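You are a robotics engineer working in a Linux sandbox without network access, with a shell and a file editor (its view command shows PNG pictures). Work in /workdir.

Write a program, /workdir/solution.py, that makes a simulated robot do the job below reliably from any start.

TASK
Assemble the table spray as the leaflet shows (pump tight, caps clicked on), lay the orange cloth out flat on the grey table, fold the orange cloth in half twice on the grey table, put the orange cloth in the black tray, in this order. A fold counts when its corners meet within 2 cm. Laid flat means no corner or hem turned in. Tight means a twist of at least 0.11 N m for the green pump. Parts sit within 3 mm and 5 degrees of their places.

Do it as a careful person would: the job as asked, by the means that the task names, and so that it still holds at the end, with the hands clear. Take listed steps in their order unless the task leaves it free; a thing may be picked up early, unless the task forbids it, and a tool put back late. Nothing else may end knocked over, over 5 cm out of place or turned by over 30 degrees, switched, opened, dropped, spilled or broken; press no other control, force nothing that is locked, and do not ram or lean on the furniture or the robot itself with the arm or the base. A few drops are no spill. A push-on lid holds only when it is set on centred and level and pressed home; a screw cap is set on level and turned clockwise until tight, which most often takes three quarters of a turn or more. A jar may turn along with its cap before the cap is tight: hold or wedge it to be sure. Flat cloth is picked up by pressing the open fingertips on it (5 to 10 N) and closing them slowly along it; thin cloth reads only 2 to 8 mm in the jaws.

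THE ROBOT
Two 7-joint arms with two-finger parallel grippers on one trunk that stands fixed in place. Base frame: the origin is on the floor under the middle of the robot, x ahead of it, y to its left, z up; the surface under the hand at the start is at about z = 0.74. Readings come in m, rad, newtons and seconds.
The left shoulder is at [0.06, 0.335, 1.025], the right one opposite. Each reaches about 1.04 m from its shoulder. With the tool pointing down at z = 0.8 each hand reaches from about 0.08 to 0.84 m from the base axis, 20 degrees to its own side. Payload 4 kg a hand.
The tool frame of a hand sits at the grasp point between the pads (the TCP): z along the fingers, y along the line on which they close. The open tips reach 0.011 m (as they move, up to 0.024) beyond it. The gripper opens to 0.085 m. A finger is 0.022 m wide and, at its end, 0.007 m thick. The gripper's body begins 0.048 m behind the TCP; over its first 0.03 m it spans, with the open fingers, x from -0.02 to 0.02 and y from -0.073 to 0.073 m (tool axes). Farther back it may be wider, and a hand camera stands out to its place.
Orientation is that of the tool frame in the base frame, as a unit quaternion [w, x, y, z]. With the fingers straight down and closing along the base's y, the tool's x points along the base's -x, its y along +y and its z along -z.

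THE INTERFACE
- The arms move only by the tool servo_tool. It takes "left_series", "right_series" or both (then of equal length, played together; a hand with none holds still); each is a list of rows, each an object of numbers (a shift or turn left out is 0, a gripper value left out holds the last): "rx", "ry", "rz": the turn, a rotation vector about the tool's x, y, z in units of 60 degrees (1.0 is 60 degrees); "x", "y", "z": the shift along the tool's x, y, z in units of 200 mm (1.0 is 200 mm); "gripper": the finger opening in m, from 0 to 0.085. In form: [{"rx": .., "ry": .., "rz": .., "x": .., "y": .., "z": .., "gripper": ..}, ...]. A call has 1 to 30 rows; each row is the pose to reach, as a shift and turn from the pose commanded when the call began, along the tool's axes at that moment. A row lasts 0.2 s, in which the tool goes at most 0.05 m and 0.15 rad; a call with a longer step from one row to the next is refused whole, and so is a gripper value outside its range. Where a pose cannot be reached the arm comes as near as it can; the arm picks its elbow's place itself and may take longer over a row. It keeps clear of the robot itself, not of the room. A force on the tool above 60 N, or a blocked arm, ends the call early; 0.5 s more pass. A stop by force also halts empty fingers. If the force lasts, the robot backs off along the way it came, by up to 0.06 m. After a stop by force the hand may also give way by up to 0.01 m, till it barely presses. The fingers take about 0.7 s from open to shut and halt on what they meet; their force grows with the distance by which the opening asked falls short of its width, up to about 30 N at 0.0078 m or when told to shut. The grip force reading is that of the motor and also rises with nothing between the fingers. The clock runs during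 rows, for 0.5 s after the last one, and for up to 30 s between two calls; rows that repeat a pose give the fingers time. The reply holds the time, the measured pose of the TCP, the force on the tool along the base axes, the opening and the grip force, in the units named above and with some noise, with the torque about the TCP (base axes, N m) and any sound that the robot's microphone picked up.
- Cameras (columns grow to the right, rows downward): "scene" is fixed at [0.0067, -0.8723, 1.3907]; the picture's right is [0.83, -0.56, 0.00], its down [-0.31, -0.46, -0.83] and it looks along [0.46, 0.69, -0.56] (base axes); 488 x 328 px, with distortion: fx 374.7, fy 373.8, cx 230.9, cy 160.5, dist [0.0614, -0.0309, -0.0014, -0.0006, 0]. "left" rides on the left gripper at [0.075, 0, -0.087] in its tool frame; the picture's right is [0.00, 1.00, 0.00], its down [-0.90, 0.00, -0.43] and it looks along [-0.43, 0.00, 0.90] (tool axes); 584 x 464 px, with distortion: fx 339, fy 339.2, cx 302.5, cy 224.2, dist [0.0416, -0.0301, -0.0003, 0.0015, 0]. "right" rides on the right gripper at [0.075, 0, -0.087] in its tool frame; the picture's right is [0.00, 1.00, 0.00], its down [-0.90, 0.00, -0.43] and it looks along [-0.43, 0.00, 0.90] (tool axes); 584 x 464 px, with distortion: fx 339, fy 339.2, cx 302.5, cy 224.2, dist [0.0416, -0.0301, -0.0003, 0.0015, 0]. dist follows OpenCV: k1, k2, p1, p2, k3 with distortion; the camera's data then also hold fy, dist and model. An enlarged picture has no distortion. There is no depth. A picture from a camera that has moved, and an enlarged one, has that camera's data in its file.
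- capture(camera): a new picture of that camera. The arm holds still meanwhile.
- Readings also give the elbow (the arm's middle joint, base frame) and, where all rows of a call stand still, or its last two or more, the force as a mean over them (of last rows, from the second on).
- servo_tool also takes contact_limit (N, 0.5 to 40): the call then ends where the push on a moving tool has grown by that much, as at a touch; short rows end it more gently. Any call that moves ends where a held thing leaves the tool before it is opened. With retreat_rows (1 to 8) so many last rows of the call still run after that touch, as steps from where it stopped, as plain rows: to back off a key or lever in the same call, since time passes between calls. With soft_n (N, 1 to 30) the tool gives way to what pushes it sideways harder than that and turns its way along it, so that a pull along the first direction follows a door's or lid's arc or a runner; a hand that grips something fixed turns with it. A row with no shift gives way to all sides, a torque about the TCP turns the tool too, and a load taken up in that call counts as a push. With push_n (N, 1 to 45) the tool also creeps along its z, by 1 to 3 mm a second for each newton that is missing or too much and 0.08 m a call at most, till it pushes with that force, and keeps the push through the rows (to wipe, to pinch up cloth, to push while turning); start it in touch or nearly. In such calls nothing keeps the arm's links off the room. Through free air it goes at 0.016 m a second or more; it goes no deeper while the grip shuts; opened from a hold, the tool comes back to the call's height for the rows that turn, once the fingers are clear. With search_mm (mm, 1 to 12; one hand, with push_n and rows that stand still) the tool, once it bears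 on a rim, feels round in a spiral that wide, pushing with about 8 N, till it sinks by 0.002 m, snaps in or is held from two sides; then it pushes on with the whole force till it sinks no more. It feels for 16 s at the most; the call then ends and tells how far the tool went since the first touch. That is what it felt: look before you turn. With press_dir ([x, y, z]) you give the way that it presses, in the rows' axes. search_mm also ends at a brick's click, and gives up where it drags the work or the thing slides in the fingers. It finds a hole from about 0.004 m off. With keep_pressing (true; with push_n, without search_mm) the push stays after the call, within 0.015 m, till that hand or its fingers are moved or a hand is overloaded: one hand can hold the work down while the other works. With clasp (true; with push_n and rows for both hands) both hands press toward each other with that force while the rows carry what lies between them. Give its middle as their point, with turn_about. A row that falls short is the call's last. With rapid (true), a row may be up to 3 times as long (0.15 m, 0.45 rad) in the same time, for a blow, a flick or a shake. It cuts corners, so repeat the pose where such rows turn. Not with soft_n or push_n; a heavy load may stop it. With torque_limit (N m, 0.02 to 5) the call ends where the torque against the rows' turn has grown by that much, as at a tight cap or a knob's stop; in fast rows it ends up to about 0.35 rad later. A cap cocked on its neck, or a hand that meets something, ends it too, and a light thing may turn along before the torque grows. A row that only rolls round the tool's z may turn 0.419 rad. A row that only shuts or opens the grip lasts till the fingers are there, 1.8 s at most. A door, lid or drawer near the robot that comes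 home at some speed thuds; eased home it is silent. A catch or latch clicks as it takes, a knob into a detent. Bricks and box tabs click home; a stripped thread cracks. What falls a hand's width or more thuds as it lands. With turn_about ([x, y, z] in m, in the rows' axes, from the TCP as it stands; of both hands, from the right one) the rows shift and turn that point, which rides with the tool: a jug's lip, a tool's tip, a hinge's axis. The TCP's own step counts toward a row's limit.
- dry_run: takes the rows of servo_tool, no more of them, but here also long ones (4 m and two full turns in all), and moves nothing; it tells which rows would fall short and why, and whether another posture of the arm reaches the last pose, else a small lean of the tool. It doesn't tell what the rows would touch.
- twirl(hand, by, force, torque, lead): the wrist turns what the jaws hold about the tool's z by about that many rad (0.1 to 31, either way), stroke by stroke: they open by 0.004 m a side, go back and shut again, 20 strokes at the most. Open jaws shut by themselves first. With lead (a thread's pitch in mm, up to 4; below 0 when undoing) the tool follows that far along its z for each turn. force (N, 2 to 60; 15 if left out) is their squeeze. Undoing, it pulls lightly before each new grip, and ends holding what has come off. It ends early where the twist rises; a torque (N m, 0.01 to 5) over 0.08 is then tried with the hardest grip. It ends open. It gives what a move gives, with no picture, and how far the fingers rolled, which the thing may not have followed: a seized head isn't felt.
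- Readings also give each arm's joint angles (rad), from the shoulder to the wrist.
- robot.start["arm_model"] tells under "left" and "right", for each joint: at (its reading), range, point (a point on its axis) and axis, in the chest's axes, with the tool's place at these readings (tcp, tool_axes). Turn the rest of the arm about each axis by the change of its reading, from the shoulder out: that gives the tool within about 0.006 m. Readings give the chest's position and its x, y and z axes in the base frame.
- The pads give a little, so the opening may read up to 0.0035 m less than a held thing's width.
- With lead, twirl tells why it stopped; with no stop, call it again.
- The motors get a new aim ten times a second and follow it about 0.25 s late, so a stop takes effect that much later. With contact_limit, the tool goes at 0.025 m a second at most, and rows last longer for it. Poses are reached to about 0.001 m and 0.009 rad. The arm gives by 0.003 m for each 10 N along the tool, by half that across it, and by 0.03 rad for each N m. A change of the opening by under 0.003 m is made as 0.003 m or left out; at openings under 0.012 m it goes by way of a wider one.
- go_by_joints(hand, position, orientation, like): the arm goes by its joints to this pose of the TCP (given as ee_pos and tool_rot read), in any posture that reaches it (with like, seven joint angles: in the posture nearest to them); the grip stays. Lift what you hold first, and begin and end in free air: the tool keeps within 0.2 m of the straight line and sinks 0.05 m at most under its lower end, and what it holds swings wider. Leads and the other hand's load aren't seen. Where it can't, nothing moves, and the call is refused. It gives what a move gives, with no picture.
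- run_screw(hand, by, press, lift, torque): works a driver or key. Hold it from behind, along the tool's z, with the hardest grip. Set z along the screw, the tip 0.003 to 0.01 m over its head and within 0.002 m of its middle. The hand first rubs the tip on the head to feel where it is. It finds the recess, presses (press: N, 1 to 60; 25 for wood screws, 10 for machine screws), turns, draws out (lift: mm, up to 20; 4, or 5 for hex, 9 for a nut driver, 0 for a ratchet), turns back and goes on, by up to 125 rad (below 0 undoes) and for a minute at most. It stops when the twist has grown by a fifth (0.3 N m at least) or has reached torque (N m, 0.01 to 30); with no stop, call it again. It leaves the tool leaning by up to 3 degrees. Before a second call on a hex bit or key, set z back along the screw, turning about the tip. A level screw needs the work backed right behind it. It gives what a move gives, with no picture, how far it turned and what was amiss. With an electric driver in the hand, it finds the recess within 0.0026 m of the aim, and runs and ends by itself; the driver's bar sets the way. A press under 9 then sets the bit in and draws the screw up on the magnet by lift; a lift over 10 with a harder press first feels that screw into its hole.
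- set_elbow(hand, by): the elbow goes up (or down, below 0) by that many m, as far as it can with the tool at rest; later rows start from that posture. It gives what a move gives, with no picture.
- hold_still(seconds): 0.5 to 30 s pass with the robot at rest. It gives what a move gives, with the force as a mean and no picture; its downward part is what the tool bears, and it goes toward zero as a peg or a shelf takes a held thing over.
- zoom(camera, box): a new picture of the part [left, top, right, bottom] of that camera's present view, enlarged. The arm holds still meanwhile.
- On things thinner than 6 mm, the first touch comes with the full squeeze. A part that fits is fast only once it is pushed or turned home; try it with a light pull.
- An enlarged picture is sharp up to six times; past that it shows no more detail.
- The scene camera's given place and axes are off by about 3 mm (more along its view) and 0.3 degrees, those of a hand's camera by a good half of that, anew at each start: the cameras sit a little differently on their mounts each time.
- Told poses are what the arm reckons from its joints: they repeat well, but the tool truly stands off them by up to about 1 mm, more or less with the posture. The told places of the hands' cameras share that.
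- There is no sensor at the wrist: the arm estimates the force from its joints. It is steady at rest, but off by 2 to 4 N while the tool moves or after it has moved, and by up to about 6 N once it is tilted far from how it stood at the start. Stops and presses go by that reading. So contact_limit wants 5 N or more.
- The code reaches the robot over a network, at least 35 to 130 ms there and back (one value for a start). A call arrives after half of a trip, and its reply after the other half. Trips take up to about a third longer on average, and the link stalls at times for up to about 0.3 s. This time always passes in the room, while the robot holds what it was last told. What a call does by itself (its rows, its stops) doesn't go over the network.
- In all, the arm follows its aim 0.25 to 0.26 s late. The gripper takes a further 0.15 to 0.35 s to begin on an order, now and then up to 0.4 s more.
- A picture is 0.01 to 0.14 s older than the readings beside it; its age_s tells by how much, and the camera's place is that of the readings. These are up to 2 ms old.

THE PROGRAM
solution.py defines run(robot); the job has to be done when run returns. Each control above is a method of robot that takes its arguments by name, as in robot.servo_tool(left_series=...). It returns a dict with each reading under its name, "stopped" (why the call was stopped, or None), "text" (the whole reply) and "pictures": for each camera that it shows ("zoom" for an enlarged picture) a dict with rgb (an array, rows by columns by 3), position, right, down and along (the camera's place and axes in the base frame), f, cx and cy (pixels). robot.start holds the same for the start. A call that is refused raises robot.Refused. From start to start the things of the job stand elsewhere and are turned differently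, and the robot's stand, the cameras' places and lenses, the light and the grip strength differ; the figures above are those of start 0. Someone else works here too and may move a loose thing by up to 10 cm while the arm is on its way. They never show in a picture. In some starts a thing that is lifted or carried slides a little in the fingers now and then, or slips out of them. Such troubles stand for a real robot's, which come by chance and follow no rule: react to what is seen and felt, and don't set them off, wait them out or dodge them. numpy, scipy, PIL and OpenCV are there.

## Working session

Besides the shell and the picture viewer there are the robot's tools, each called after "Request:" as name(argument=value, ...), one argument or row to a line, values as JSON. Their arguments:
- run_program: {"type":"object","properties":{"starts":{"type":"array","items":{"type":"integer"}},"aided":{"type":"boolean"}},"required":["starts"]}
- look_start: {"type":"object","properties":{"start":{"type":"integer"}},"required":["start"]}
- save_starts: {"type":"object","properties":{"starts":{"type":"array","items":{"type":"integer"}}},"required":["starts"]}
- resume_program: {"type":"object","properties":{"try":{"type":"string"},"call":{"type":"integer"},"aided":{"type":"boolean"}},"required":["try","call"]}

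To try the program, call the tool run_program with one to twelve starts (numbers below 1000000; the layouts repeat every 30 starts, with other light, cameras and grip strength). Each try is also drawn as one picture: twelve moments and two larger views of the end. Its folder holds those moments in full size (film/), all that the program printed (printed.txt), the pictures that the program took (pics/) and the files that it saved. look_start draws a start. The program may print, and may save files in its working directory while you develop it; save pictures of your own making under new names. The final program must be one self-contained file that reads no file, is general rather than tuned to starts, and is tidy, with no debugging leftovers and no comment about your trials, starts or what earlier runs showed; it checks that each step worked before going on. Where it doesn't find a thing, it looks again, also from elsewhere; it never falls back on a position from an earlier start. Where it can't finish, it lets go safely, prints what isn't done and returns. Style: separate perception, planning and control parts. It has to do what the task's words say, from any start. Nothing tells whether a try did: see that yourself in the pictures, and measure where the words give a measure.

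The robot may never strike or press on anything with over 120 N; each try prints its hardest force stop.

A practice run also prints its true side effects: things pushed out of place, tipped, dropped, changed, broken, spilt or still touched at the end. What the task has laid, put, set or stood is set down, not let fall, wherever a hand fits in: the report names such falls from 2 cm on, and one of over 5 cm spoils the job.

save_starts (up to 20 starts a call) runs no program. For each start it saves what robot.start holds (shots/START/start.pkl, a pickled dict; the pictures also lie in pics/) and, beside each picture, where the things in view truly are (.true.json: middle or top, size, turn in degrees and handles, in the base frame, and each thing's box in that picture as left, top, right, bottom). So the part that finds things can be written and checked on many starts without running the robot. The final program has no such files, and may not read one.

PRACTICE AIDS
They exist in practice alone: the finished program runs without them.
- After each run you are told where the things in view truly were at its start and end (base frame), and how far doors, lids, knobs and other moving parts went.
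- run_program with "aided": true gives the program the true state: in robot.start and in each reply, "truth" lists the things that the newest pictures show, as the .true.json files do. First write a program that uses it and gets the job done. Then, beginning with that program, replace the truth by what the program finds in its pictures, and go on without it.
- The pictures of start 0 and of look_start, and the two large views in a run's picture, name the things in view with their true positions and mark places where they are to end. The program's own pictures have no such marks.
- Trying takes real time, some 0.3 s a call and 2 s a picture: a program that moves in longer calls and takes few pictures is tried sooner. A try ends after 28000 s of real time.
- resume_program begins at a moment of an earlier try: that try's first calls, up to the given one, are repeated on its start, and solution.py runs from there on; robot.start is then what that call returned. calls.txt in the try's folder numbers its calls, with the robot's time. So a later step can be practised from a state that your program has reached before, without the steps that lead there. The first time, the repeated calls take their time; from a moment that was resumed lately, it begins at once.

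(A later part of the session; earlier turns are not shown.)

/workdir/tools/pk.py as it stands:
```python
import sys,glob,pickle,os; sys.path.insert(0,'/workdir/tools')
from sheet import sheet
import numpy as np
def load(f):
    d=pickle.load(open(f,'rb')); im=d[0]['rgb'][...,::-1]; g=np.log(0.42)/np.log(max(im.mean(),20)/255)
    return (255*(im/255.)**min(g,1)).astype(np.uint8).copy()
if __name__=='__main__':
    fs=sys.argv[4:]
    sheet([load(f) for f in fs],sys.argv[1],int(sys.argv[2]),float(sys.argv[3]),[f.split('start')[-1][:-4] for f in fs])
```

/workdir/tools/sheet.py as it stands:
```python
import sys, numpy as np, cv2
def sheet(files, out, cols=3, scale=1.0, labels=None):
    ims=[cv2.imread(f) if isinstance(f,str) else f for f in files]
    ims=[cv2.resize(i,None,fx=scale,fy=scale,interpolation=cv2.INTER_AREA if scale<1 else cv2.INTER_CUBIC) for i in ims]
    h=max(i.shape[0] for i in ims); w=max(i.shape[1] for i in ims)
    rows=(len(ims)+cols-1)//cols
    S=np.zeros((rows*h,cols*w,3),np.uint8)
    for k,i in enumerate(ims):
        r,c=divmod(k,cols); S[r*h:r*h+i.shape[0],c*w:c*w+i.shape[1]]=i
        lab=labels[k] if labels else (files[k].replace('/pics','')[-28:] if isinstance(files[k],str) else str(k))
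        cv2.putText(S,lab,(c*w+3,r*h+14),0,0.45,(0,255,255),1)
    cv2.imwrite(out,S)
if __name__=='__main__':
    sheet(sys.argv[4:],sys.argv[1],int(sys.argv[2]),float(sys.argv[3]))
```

```bash
cd /workdir; python3 tools/pk.py v/a.png 8 0.42 $(ls runs/008*/*.pkl | grep -v -e heap -e hang); for d in runs/008*; do echo == $d; grep -v -e "^  \[" -e "CLOTH \(heap\|stretch\|laid\|pinched\)" $d/log.txt | sed 's/CLOTH \(lay.\) .*\]\]/\1/' | tr '\n' ' ' | sed 's/  */ /g'; echo; grep -e reach -e short -e blocked $d/log.txt | sed 's/.*{/{/' | cut -c1-200; done
```

```text
== runs/008_start2
plan 0.024535445803970296 held [0.0032, 0.0023] span 0.24671207915300783 2.872721118613941 lay0 1.0 0.754 sides [0.293 0.2894 0.2891 0.2909] foldplan 0.0008962269503817429 held [0.0029, 0.0029] CLOTH over [[0.316, 0.134, 0.741], [0.283, -0.16, 0.745], [0.3, -0.156, 0.75], [0.345, 0.131, 0.746]] 0.47 0.76 CLOTH fold1 [[0.317, 0.134, 0.741], [0.284, -0.16, 0.746], [0.257, -0.152, 0.75], [0.292, 0.139, 0.741]] 0.54 0.758 ERR1 [[-0.027 0.008] [-0.025 0.005]] foldplan -0.0016433125398969432 held [0.0029, 0.0032] CLOTH over [[0.288, -0.133, 0.75], [0.293, -0.151, 0.742], [0.265, -0.142, 0.741], [0.262, -0.126, 0.756]] 0.26 0.767 CLOTH fold2 [[0.289, -0.151, 0.756], [0.293, -0.151, 0.742], [0.264, -0.141, 0.741], [0.262, -0.167, 0.746]] 0.3 0.767 ERR2 [[-0.004 0. 0.014] [ 0. 0. 0. ] [-0.029 0.01 -0.001] [-0.031 -0.016 0.004]] 
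== runs/008_start22
plan 0.02448376097890524 held [0.0032, 0.0032] span 0.26390289880939166 0.09829372893222975 span 0.2913020768892663 0.701694276205594 span 0.2975006050414015 4.250697237486339 lay0 1.0 0.754 sides [0.2945 0.2892 0.2918 0.2934] foldplan -0.10652474795377573 held [0.0028, 0.0028] CLOTH over [[0.356, 0.25, 0.741], [0.341, -0.044, 0.754], [0.389, -0.047, 0.811], [0.409, 0.246, 0.815]] 0.49 0.826 CLOTH fold1 [[0.356, 0.249, 0.741], [0.338, -0.045, 0.748], [0.319, -0.031, 0.753], [0.364, 0.26, 0.751]] 0.52 0.756 ERR1 [[-0.019 0.014] [ 0.008 0.011]] foldplan -0.012194307011027972 held [0.0024, 0.0028] CLOTH over [[0.332, -0.011, 0.764], [0.336, -0.029, 0.748], [0.316, -0.014, 0.753], [0.339, -0.023, 0.769]] 0.26 0.77 CLOTH fold2 [[0.322, -0.014, 0.754], [0.335, -0.03, 0.741], [0.314, -0.014, 0.751], [0.328, -0.052, 0.746]] 0.28 0.771 ERR2 [[-0.013 0.016 0.013] [ 0. 0. 0. ] [-0.021 0.016 0.01 ] [-0.007 -0.022 0.005]] 
{'left hand out of reach, approached as far as the arm can': 'row 19 (row 19: joint 4 at its end (1 is at the shoulder); short by 0.005 m and 0.0 rad)'}
{'left hand out of reach, approached as far as the arm can': 'row 2 (row 2: joint 5, 6 at its end (1 is at the shoulder); short by 0.031 m and 0.0 rad)'}
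== runs/008_start24
plan 0.01671932117110026 held [0.0032, 0.0015] span 0.2999000666888889 0.0498999555592778 lay0 0.58 0.788 sides [0.0926 0.122 0.2785 0.1629] plan 0.023923446469265346 held [0.0032, 0.0032] span 0.2684023286039076 2.201955560796113 lay1 0.98 0.75 sides [0.297 0.2831 0.284 0.2921] plan 0.027893788651463032 held [0.0028, 0.002] span 0.2856008753487986 3.6512142994185908 lay2 1.0 0.751 sides [0.2952 0.2916 0.2934 0.2874] foldplan -0.10503802321613796 held [0.0028, 0.0032] CLOTH over [[0.382, 0.116, 0.821], [0.36, -0.173, 0.838], [0.289, -0.172, 0.746], [0.303, 0.122, 0.749]] 0.5 0.84 CLOTH fold1 [[0.397, 0.086, 0.746], [0.323, -0.194, 0.75], [0.289, -0.172, 0.747], [0.302, 0.12, 0.749]] 0.53 0.769 ERR1 [[ 0.034 -0.022] [ 0.095 -0.034]] foldplan -0.039861408174988566 held [0.0024, 0.0] CLOTH over [[0.402, 0.092, 0.755], [0.318, -0.182, 0.757], [0.288, -0.168, 0.747], [0.302, 0.12, 0.748]] 0.52 0.77 CLOTH fold2 [[0.403, 0.084, 0.75], [0.315, -0.184, 0.743], [0.288, -0.168, 0.747], [0.302, 0.12, 0.748]] 0.52 0.77 ERR2 [[ 0.115 0.252 0.003] [ 0.027 -0.016 -0.004] [ 0. 0. 0. ] [ 0.014 0.288 0.001]] 
{'right hand out of reach, approached as far as the arm can': 'row 16 (row 16: joint 4 at its end (1 is at the shoulder); short by 0.007 m and 0.017 rad)'}
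{'left hand out of reach, approached as far as the arm can': 'row 2 (row 2: joint 1 at its end (1 is at the shoulder); short by 0.011 m and 0.0 rad)'}
{'left hand out of reach, approached as far as the arm can': 'row 2 (row 2: joint 1 at its end (1 is at the shoulder); short by 0.005 m and 0.0 rad)'}
{'left hand out of reach, approached as far as the arm can': 'row 1 (row 1: joint 1 at its end (1 is at the shoulder); short by 0.012 m and 0.017 rad)'}
{'left hand out of reach, approached as far as the arm can': 'row 1 (row 1: joint 1 at its end (1 is at the shoulder); short by 0.049 m and 0.14 rad)'}
{'left hand out of reach, approached as far as the arm can': 'row 1 (row 1: joint 1 at its end (1 is at the shoulder); short by 0.049 m and 0.14 rad)'}
== runs/008_start5
plan 0.024715947018654455 held [0.0032, 0.0032] span 0.27330250639172704 2.9915386097050036 lay0 0.83 0.766 sides [0.2921 0.2404 0.2903 0.2485] plan 0.026882285511401795 held [0.0028, 0.0028] span 0.27050073937052377 2.303801466310917 lay1 0.91 0.754 sides [0.2913 0.2572 0.2932 0.2332] plan 0.029724562576939263 held [0.0028, 0.0028] span 0.2783000179662229 2.7493171060192454 lay2 0.92 0.757 sides [0.294 0.254 0.2951 0.248 ] foldplan -0.08804452041422434 held [0.0032, 0.0032] CLOTH over [[0.355, 0.178, 0.815], [0.345, -0.112, 0.811], [0.279, -0.113, 0.741], [0.285, 0.181, 0.741]] 0.48 0.823 CLOTH fold1 [[0.278, 0.167, 0.76], [0.312, -0.124, 0.759], [0.279, -0.113, 0.741], [0.285, 0.181, 0.741]] 0.48 0.765 ERR1 [[ 0.033 -0.011] [-0.007 -0.014]] foldplan -0.026863433964521538 held [0.006, 0.0028] CLOTH over [[0.302, -0.102, 0.777], [0.307, -0.111, 0.751], [0.263, -0.1, 0.741], [0.274, -0.081, 0.749]] 0.25 0.78 CLOTH fold2 [[0.291, -0.133, 0.741], [0.305, -0.112, 0.742], [0.263, -0.099, 0.741], [0.271, -0.137, 0.743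]] 0.3 0.771 ERR2 [[ 0.028 -0.034 0. ] [ 0.042 -0.013 0.001] [ 0. 0. 0. ] [ 0.008 -0.038 0.002]] 
{'left hand out of reach, approached as far as the arm can': 'row 15 (row 15: joint 4 at its end (1 is at the shoulder); short by 0.007 m and 0.017 rad)'}
{'left hand out of reach, approached as far as the arm can': 'row 2 (row 2: joint 4, 7 at its end (1 is at the shoulder); short by 0.005 m and 0.017 rad)'}
== runs/008_start8
plan 0.024382200702620017 held [0.0036, 0.0024] span 0.2890014705844937 2.499174134094364 lay0 0.99 0.762 sides [0.2957 0.2932 0.2833 0.2865] plan 0.029612147549715227 held [0.0028, 0.0036] span 0.27580018129073086 3.2997984110846064 lay1 0.92 0.764 sides [0.2912 0.2843 0.291 0.2494] plan 0.02678352108465465 held [0.0032, 0.0028] span 0.2764003617942639 2.8485852727864978 lay2 0.99 0.75 sides [0.2921 0.291 0.298 0.2971] foldplan -0.08228488958038957 held [0.0028, 0.0028] CLOTH over [[0.445, -0.019, 0.787], [0.448, -0.316, 0.789], [0.399, -0.318, 0.744], [0.403, -0.019, 0.741]] 0.46 0.805 CLOTH fold1 [[0.37, -0.032, 0.741], [0.387, -0.326, 0.748], [0.399, -0.318, 0.743], [0.402, -0.021, 0.741]] 0.55 0.755 ERR1 [[-0.012 -0.008] [-0.032 -0.011]] foldplan -0.11961607438362487 held [0.0, 0.0] CLOTH over [[0.37, -0.032, 0.741], [0.387, -0.326, 0.748], [0.399, -0.318, 0.743], [0.402, -0.021, 0.741]] 0.55 0.755 CLOTH fold2 [[0.37, -0.032, 0.741], [0.387, -0.326, 0.748], [0.399, -0.318, 0.743], [0.402, -0.021, 0.741]] 0.55 0.755 ERR2 [[-0.029 0.286 -0.002] [-0.012 -0.008 0.005] [ 0. 0. 0. ] [ 0.003 0.297 -0.002]] 
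{'right hand out of reach, approached as far as the arm can': 'row 20 (row 20: joint 4 at its end (1 is at the shoulder); short by 0.006 m and 0.017 rad)'}
{'right hand out of reach, approached as far as the arm can': 'row 14 (row 14: joint 6, 7 at its end (1 is at the shoulder); short by 0.006 m and 0.105 rad)'}
{'right hand out of reach, approached as far as the arm can': 'row 1 (row 1: joint 6, 7 at its end (1 is at the shoulder); short by 0.007 m and 0.052 rad)'}
{'right hand out of reach, approached as far as the arm can': 'row 2 (row 2: joint 6, 7 at its end (1 is at the shoulder); short by 0.004 m and 0.035 rad)'}
{'right hand out of reach, approached as far as the arm can': 'row 1 (row 1: joint 6, 7 at its end (1 is at the shoulder); short by 0.046 m and 0.14 rad)'}
{'right hand out of reach, approached as far as the arm can': 'row 1 (row 1: joint 6, 7 at its end (1 is at the shoulder); short by 0.01 m and 0.105 rad)'}
{'right hand out of reach, approached as far as the arm can': 'row 1 (row 1: joint 6, 7 at its end (1 is at the shoulder); short by 0.048 m and 0.14 rad)'}
{'left hand out of reach, approached as far as the arm can': 'row 7 (row 7: joint 4 at its end (1 is at the shoulder); short by 0.021 m and 0.07 rad)'}
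{'left hand out of reach, approached as far as the arm can': 'row 1 (row 1: joint 4 at its end (1 is at the shoulder); short by 0.008 m and 0.0 rad)'}
{'left hand out of reach, approached as far as the arm can': 'row 1 (row 1: joint 4 at its end (1 is at the shoulder); short by 0.011 m and 0.0 rad)'}
== runs/008_start9
plan 0.022263934110750366 held [0.0031, 0.0031] span 0.2991017385439276 3.1006506498918123 lay0 0.58 0.025 sides [0.2607 0.1969 0.2379 0.1625] plan -0.2202308995644697 held [0.0, 0.0] lay1 0.58 0.025 sides [0.2607 0.1969 0.2379 0.1625] plan -0.2202308995644697 held [0.0, 0.0] lay2 0.58 0.025 sides [0.2607 0.1969 0.2379 0.1625] foldplan -0.24712246228285095 held [0.0, 0.0] CLOTH over [[0.65, -0.43, 0.006], [0.484, -0.631, 0.004], [0.293, -0.583, 0.004], [0.526, -0.535, 0.001]] 0.58 0.025 CLOTH fold1 [[0.65, -0.43, 0.006], [0.484, -0.631, 0.004], [0.293, -0.583, 0.004], [0.526, -0.535, 0.001]] 0.58 0.025 ERR1 [[0.042 0.096] [0.357 0.153]] foldplan -0.1433614322973653 held [0.0, 0.0] CLOTH over [[0.65, -0.43, 0.006], [0.484, -0.631, 0.004], [0.293, -0.583, 0.004], [0.526, -0.535, 0.001]] 0.58 0.025 CLOTH fold2 [[0.65, -0.43, 0.006], [0.484, -0.631, 0.004], [0.293, -0.583, 0.004], [0.526, -0.535, 0.001]] 0.58 0.025 ERR2 [[ 0.166 0.201 0.002] [ 0. 0. 0. ] [-0.191 0.048 0. ] [ 0.042 0.096 -0.003]] 
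{'left hand out of reach, approached as far as the arm can': 'row 10 (row 10: joint 4 at its end (1 is at the shoulder); short by 0.039 m and 0.07 rad)'}
{'left hand out of reach, approached as far as the arm can': 'row 1 (row 1: joint 4 at its end (1 is at the shoulder); short by 0.007 m and 0.017 rad)'}
{'left hand out of reach, approached as far as the arm can': 'row 4 (row 4: joint 4 at its end (1 is at the shoulder); short by 0.007 m and 0.017 rad)'}
{'left hand out of reach, approached as far as the arm can': 'row 1 (row 1: joint 4 at its end (1 is at the shoulder); short by 0.047 m and 0.14 rad)'}
{'left hand out of reach, approached as far as the arm can': 'row 10 (row 10: joint 4 at its end (1 is at the shoulder); short by 0.038 m and 0.07 rad)'}
{'left hand out of reach, approached as far as the arm can': 'row 1 (row 1: joint 4 at its end (1 is at the shoulder); short by 0.007 m and 0.017 rad)'}
{'left hand out of reach, approached as far as the arm can': 'row 4 (row 4: joint 4 at its end (1 is at the shoulder); short by 0.007 m and 0.017 rad)'}
{'left hand out of reach, approached as far as the arm can': 'row 1 (row 1: joint 4 at its end (1 is at the shoulder); short by 0.047 m and 0.14 rad)'}
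{'left hand out of reach, approached as far as the arm can': 'row 9 (row 9: joint 4 at its end (1 is at the shoulder); short by 0.009 m and 0.017 rad)'}
{'left hand out of reach, approached as far as the arm can': 'row 1 (row 1: joint 4 at its end (1 is at the shoulder); short by 0.007 m and 0.0 rad)'}
{'left hand out of reach, approached as far as the arm can': 'row 3 (row 3: joint 4 at its end (1 is at the shoulder); short by 0.004 m and 0.0 rad)'}
{'left hand out of reach, approached as far as the arm can': 'row 1 (row 1: joint 4 at its end (1 is at the shoulder); short by 0.047 m and 0.14 rad)'}
{'left hand out of reach, approached as far as the arm can': 'row 1 (row 1: joint 4 at its end (1 is at the shoulder); short by 0.014 m and 0.017 rad)'}
{'left hand out of reach, approached as far as the arm can': 'row 1 (row 1: joint 4 at its end (1 is at the shoulder); short by 0.047 m and 0.14 rad)'}
{'left hand out of reach, approached as far as the arm can': 'row 2 (row 2: joint 4 at its end (1 is at the shoulder); short by 0.009 m and 0.0 rad)'}
{'left hand out of reach, approached as far as the arm can': 'row 14 (row 14: joint 4 at its end (1 is at the shoulder); short by 0.036 m and 0.122 rad)'}
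{'left hand out of reach, approached as far as the arm can': 'row 2 (row 2: joint 4 at its end (1 is at the shoulder); short by 0.011 m and 0.017 rad)'}
{'left hand out of reach, approached as far as the arm can': 'row 4 (row 4: joint 4 at its end (1 is at the shoulder); short by 0.007 m and 0.017 rad)'}
{'left hand out of reach, approached as far as the arm can': 'row 1 (row 1: joint 4 at its end (1 is at the shoulder); short by 0.01 m and 0.017 rad)'}
{'left hand out of reach, approached as far as the arm can': 'row 3 (row 3: joint 4 at its end (1 is at the shoulder); short by 0.009 m and 0.0 rad)'}
{'left hand out of reach, approached as far as the arm can': 'row 1 (row 1: joint 4 at its end (1 is at the shoulder); short by 0.032 m and 0.0 rad)'}
```

View /workdir/v/a.png

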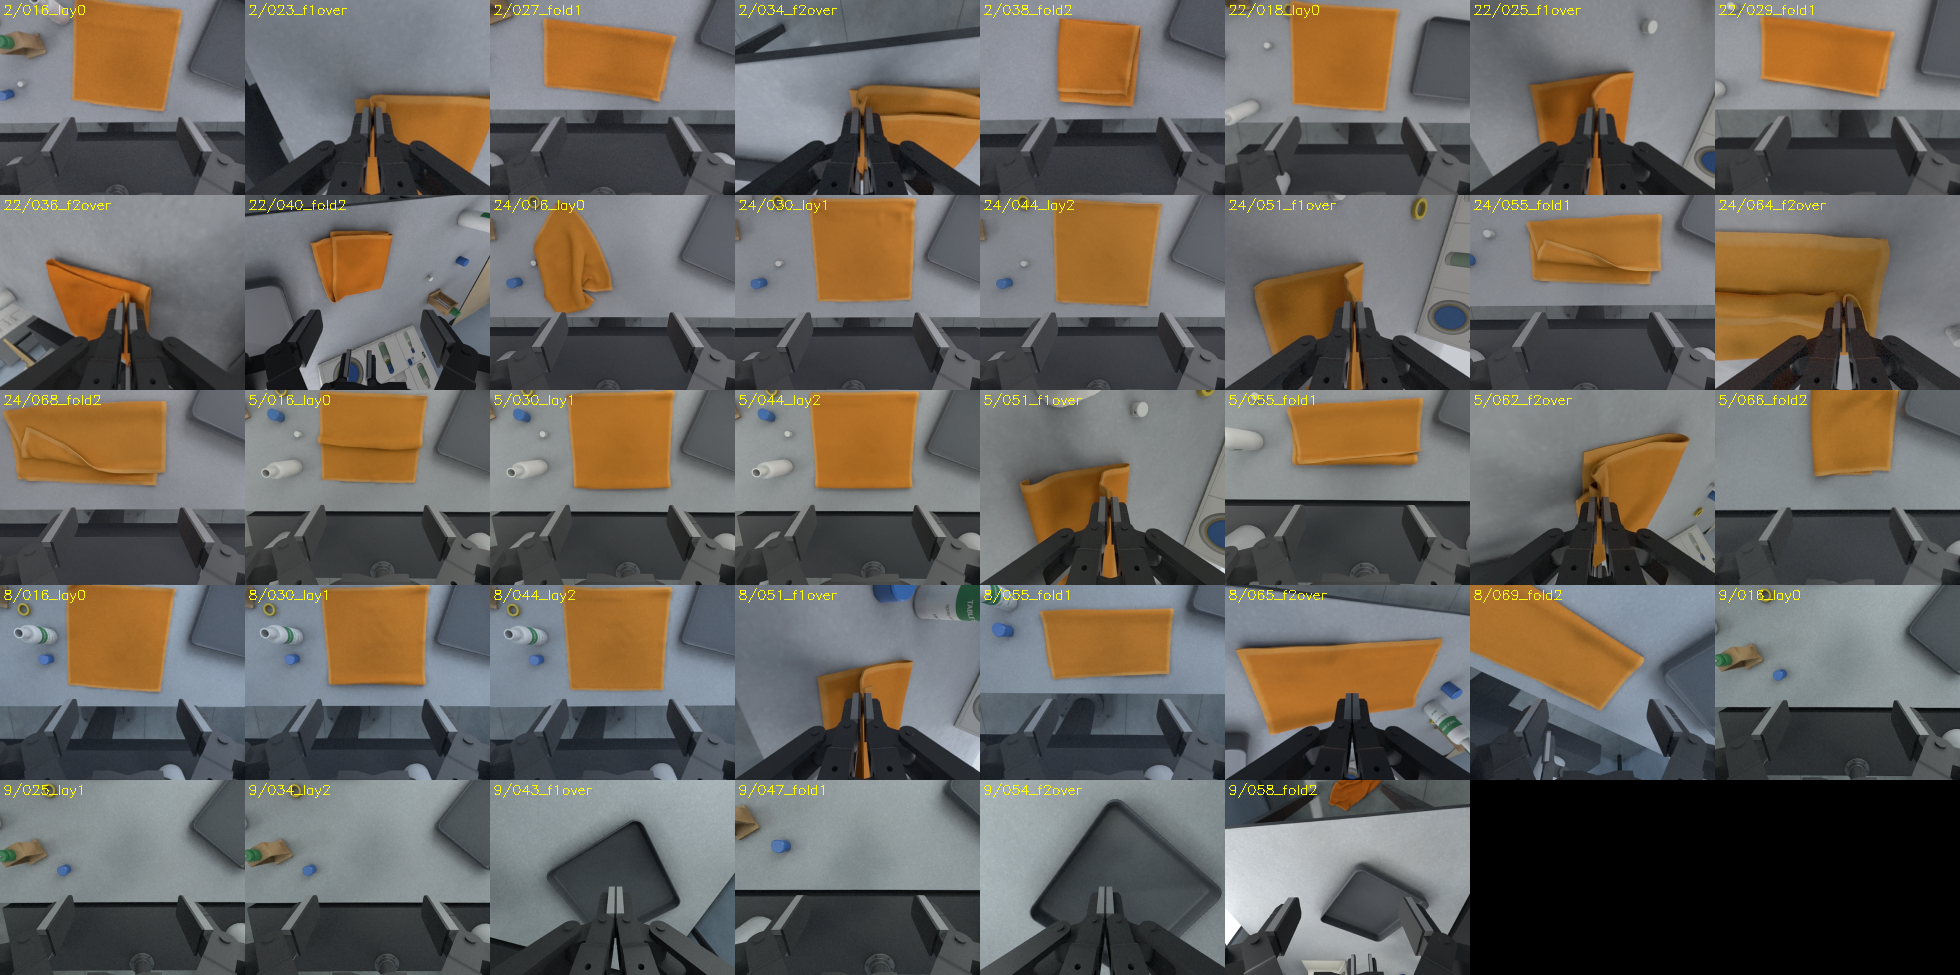

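```bash
cd /workdir && cat src/10_base.py && cat src/30_planning.py && cat src/40_control.py
```

```text
import math
from dataclasses import dataclass, field, replace

import cv2
import numpy as np
from scipy import ndimage
from scipy.optimize import least_squares
from scipy.spatial.transform import Rotation

# ======================================================================================
# Geometry (base frame, metres; angles in degrees)
# ======================================================================================

TABLE_Z = 0.74
SIDES = ("left", "right")
SHOULDER = {"left": np.array([0.06, 0.335, 1.025]), "right": np.array([0.06, -0.335, 1.025])}
WRIST_TO_TCP = 0.31
CAMERA_AT = np.array([0.075, 0.0, -0.087])
FINGERS_DOWN = np.diag([-1.0, 1.0, -1.0])
UP = np.array([0.0, 0.0, 1.0])


class Trouble(Exception):
    """A step did not work and cannot be mended."""


def norm(v):
    return float(np.linalg.norm(v))


def unit(v):
    return np.asarray(v, float) / max(norm(v), 1e-12)


def heading(angle):
    return np.array([math.cos(math.radians(angle)), math.sin(math.radians(angle))])


def bearing(v):
    return math.degrees(math.atan2(v[1], v[0]))


def left_of(v):
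    return np.array([-v[1], v[0]])


def nearest_turn(angle, near):
    """The angle, give or take full turns, that lies closest to near."""
    return near + (angle - near + 180.0) % 360.0 - 180.0


def at(xy, height):
    """The point so high above the table."""
    return np.array([xy[0], xy[1], TABLE_Z + height])


def tip_reach(opening):
    """How far the fingertips stand out beyond the TCP: they swing on links."""
    return math.sqrt(0.05715 ** 2 - (opening / 2 - 0.0052) ** 2) - 0.0322


def lean_matrix(lean):
    return Rotation.from_rotvec(np.radians([lean[1], -lean[0], 0.0])).as_matrix()


@dataclass(frozen=True)
class Pose:
    """A tool pose. At yaw 0 the hand's camera is on the robot's side. The fingers point
    away from straight down by the level vector lean."""
    p: np.ndarray
    yaw: float
    lean: np.ndarray = field(default_factory=lambda: np.zeros(2))

    @classmethod
    def from_reading(cls, position, quaternion):
        w, x, y, z = quaternion
        axes = Rotation.from_quat([x, y, z, w]).as_matrix()
        lean = unit(axes[:2, 2]) * math.degrees(math.atan2(norm(axes[:2, 2]), -axes[2, 2]))
        return cls(np.array(position, float), bearing(-(lean_matrix(lean).T @ axes)[:, 0]), lean)

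    @property
    def axes(self):
        return lean_matrix(self.lean) @ Rotation.from_euler("z", self.yaw, degrees=True).as_matrix() @ FINGERS_DOWN

    @property
    def wrist(self):
        return self.p - WRIST_TO_TCP * self.axes[:, 2]

    def shifted(self, by):
        return replace(self, p=self.p + by)

    def raised(self, by):
        return self.shifted(UP * by)

    def at_z(self, z):
        return self.raised(z - self.p[2])

    def placing(self, local, point):
        """This attitude, moved so that the tool-frame point local lies at point."""
        return replace(self, p=np.asarray(point, float) - self.axes @ local)

    def toward(self, other, share):
        return Pose(self.p + (other.p - self.p) * share, self.yaw + (other.yaw - self.yaw) * share,
                    self.lean + (other.lean - self.lean) * share)


def neutral_yaw(side, pose):
    """The yaw at which the last joint is in the middle of its range."""
    return bearing(pose.wrist - SHOULDER[side]) + 180.0


def wrist_roll(side, pose):
    return nearest_turn(pose.yaw - neutral_yaw(side, pose), 0.0)

# ======================================================================================
# Planning: reach and clearance
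# ======================================================================================

UPPER_ARM, FOREARM = 0.4208, 0.3143
AMPLE = 0.03                                      # more clearance than this is worth no more


@dataclass(frozen=True)
class Post:
    """An upright cylinder that stands on the table."""
    xy: np.ndarray
    radius: float
    height: float

    def distance(self, points):
        out = np.linalg.norm(points[:, :2] - self.xy, axis=1) - self.radius
        over = points[:, 2] - TABLE_Z - self.height
        return np.where((out > 0) & (over > 0), np.hypot(out, over), np.maximum(out, over))


@dataclass(frozen=True)
class Block:
    """A box that stands on the table; its side toward -angle leans back by slope for each unit of height."""
    xy: np.ndarray
    angle: float
    half: tuple
    height: float
    slope: float = 0.0

    def distance(self, points):
        along = (points[:, :2] - self.xy) @ heading(self.angle)
        across = (points[:, :2] - self.xy) @ heading(self.angle + 90)
        rise = points[:, 2] - TABLE_Z
        front = (self.slope * rise - along - self.half[0]) / math.hypot(1.0, self.slope)
        gaps = np.array([np.maximum(front, along - self.half[0]), np.abs(across) - self.half[1]])
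        level = np.where((gaps > 0).all(axis=0), np.hypot(*gaps), gaps.max(axis=0))
        return np.maximum(level, rise - self.height)


HAND_BALLS = np.array([
    [0, 0, -0.07, 0.024], [0, 0.022, -0.08, 0.022], [0, -0.022, -0.08, 0.022],
    [0, 0.055, -0.072, 0.018], [0, -0.055, -0.072, 0.018],
    [0, 0, -0.125, 0.041], [0, 0, -0.165, 0.041], [0, 0, -0.21, 0.043], [0, 0, -0.26, 0.05], [0, 0, -0.31, 0.065],
    [0.08, 0, -0.098, 0.021], [0.052, 0, -0.115, 0.012], [0.056, 0.022, -0.152, 0.024], [0.056, -0.022, -0.152, 0.024],
    [-0.039, 0, -0.095, 0.024], [-0.039, 0, -0.108, 0.022]])


def finger_balls(opening):
    """Spheres (x, y, z, radius) in the tool frame round both fingers."""
    tip, half = tip_reach(opening), opening / 2
    one = [[x, half + 0.004, tip - back, 0.0065] for x in (-0.006, 0.006) for back in (0.006, 0.018, 0.03)]
    one += [[0, half + 0.016, tip - 0.052, 0.017], [0, half / 2 + 0.037, tip - 0.07, 0.017]]
    return np.array(one + [[x, -y, z, radius] for x, y, z, radius in one])


def hand_balls(pose, opening):
    balls = np.vstack([HAND_BALLS, finger_balls(opening)])
    return pose.p + balls[:, :3] @ pose.axes.T, balls[:, 3]


def elbow_place(side, pose):
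    """About where the arm puts its elbow: up, and a little to the outside."""
    line = pose.wrist - SHOULDER[side]
    length = min(max(norm(line), 0.2), UPPER_ARM + FOREARM)
    along = (UPPER_ARM ** 2 - FOREARM ** 2 + length ** 2) / (2 * length)
    way, outward = unit(line), np.array([-0.2, math.copysign(0.25, SHOULDER[side][1]), 1.0])
    return SHOULDER[side] + way * along + unit(outward - way * (outward @ way)) * math.sqrt(
        max(UPPER_ARM ** 2 - along ** 2, 0.0))


def reach_margin(side, pose):
    """How far (m; angles scaled to suit) the pose lies inside what the arm can do."""
    line = pose.wrist - SHOULDER[side]
    bend = math.degrees(math.acos(np.clip(unit(pose.wrist - elbow_place(side, pose)) @ pose.axes[:, 2], -1, 1)))
    centres, radii = hand_balls(pose, 0.04)
    column = Post(SHOULDER[side][:2], 0.07, 0.36)
    return min(0.725 - norm(line), norm(line) - 0.27, norm(line[:2]) - 0.12, (113 - bend) * 0.003,
               (162 - abs(wrist_roll(side, pose))) * 0.002, float((column.distance(centres) - radii).min()) - 0.01)


def clearance(pose, opening, solids):
    centres, radii = hand_balls(pose, opening)
    body = len(HAND_BALLS)
    gaps = [(centres[:body, 2] - radii[:body]).min() - TABLE_Z]
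    return float(min(gaps + [(solid.distance(centres) - radii).min() for solid in solids]))


def arm_balls(side, pose, opening):
    centres, radii = hand_balls(pose, opening)
    links = np.vstack([np.linspace(pose.wrist, elbow_place(side, pose), 7),
                       np.linspace(elbow_place(side, pose), SHOULDER[side], 8)])
    return np.vstack([centres, links]), np.r_[radii, np.full(len(links), 0.06)]


def arm_gap(poses, opening):
    """The least distance between the two arms."""
    (a, ra), (b, rb) = (arm_balls(side, poses[side], opening) for side in SIDES)
    return float((np.linalg.norm(a[:, None] - b[None], axis=2) - ra[:, None] - rb[None]).min())


def fitness(side, poses, opening, solids):
    """The tightest margin of one hand over the poses; below zero they will not do."""
    return min([AMPLE] + [min(reach_margin(side, pose), clearance(pose, opening, solids) - 0.005) for pose in poses])


def pair_gap(routes, opening):
    return min([AMPLE] + [arm_gap(dict(zip(SIDES, poses)), opening) - 0.015
                          for poses in zip(routes["left"], routes["right"])])


def best(options):
    """Of (score, plan) pairs, the one with the highest score."""
    return max(options, key=lambda option: option[0], default=(-math.inf, None))

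# ======================================================================================
# Control
# ======================================================================================

MAX_ROWS = 30
FAST, GENTLE, SLOW = 0.045, 0.025, 0.008          # metres a row
TURN_STEP = 7.5                                   # degrees a row


class Arms:
    """Both arms, their grippers and the cameras."""

    def __init__(self, robot):
        self.robot = robot
        self.state = dict(robot.start)

    def call(self, control, **arguments):
        reply = getattr(self.robot, control)(**arguments)
        self.state.update(reply)
        return reply

    # ---- readings

    def pose(self, side):
        """The measured pose, its yaw counted so that it tells how far the wrist is wound up."""
        pose = Pose.from_reading(self.state[side + "_ee_pos"], self.state[side + "_tool_rot"])
        roll = math.degrees(self.state[side + "_joint angles"][6]) * (1 if side == "right" else -1)
        return replace(pose, yaw=nearest_turn(pose.yaw, neutral_yaw(side, pose) + roll))

    def opening(self, side):
        return self.state[side + "_opening"]

    def force(self, side):
        return np.array(self.state[side + "_wrist_force"])

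    # ---- motion

    def play(self, tracks, grips=None, **options):
        """Runs through a list of poses for each hand, one a row; grips holds an opening or one for each row."""
        count = len(next(iter(tracks.values())))
        grips = {side: np.broadcast_to(grip, count) for side, grip in (grips or {}).items()}
        for first in range(0, count, MAX_ROWS):
            series = {}
            for side, track in tracks.items():
                rows = self._rows(self.pose(side), track[first:first + MAX_ROWS])
                for row, grip in zip(rows, grips[side][first:] if side in grips else ()):
                    row["gripper"] = float(grip)
                series[side + "_series"] = rows
            reply = self.call("servo_tool", **series, **options)
            if reply["stopped"]:
                break
        return reply

    @staticmethod
    def _rows(origin, poses):
        """Rows from origin through the poses; a step that is too long is cut down to what a row allows."""
        back, rows = origin.axes.T, []
        shift, turn = np.zeros(3), Rotation.identity()
        for pose in poses:
            step = back @ (pose.p - origin.p) - shift
            twist = (turn.inv() * Rotation.from_matrix(back @ pose.axes)).as_rotvec()
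            shift = shift + step * min(1.0, 0.049 / max(norm(step), 1e-9))
            turn = turn * Rotation.from_rotvec(twist * min(1.0, 0.147 / max(norm(twist), 1e-9)))
            values = [*(shift / 0.2), *(turn.as_rotvec(degrees=True) / 60.0)]
            rows.append(dict(zip(("x", "y", "z", "rx", "ry", "rz"), map(float, values))))
        return rows

    def tracks(self, routes, speed, wound=False):
        """Poses, one a row, that take each hand through its waypoints, the hands in step."""
        last = {side: self.pose(side) for side in routes}
        tracks = {side: [] for side in routes}
        for waypoints in zip(*routes.values()):
            goals = dict(zip(routes, waypoints))
            if not wound:
                goals = {side: replace(goal, yaw=neutral_yaw(side, goal) + wrist_roll(side, goal))
                         for side, goal in goals.items()}
            rows = max(max(norm(goal.p - last[side].p) / speed,
                           math.hypot(goal.yaw - last[side].yaw, norm(goal.lean - last[side].lean)) / TURN_STEP)
                       for side, goal in goals.items())
            rows = max(1, math.ceil(rows))
            for side, goal in goals.items():
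                tracks[side] += [last[side].toward(goal, (k + 1) / rows) for k in range(rows)]
            last = goals
        return tracks

    def move_all(self, routes, speed=FAST, grips=None, rest=0, **options):
        tracks = self.tracks(routes, speed)
        return self.play({side: track + track[-1:] * rest for side, track in tracks.items()}, grips, **options)

    def move(self, side, *waypoints, speed=FAST, grip=None, rest=0, **options):
        return self.move_all({side: waypoints}, speed, None if grip is None else {side: grip}, rest, **options)

    def miss(self, side, goal):
        return norm(self.pose(side).p - goal.p)

    def settle(self, side, goal, within=0.0004):
        """Corrects the last fraction of a millimetre."""
        for _ in range(3):
            if self.miss(side, goal) < within:
                break
            self.move(side, goal, speed=SLOW, rest=1)

    def stand(self, sides, grips, **options):
        """Rows without motion, one for each opening in grips."""
        return self.call("servo_tool", **{side + "_series": [{"gripper": float(grip)} for grip in grips]
                                          for side in sides}, **options)

    def grip(self, side, opening):
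        self.stand([side], [opening])
        return self.opening(side)
```

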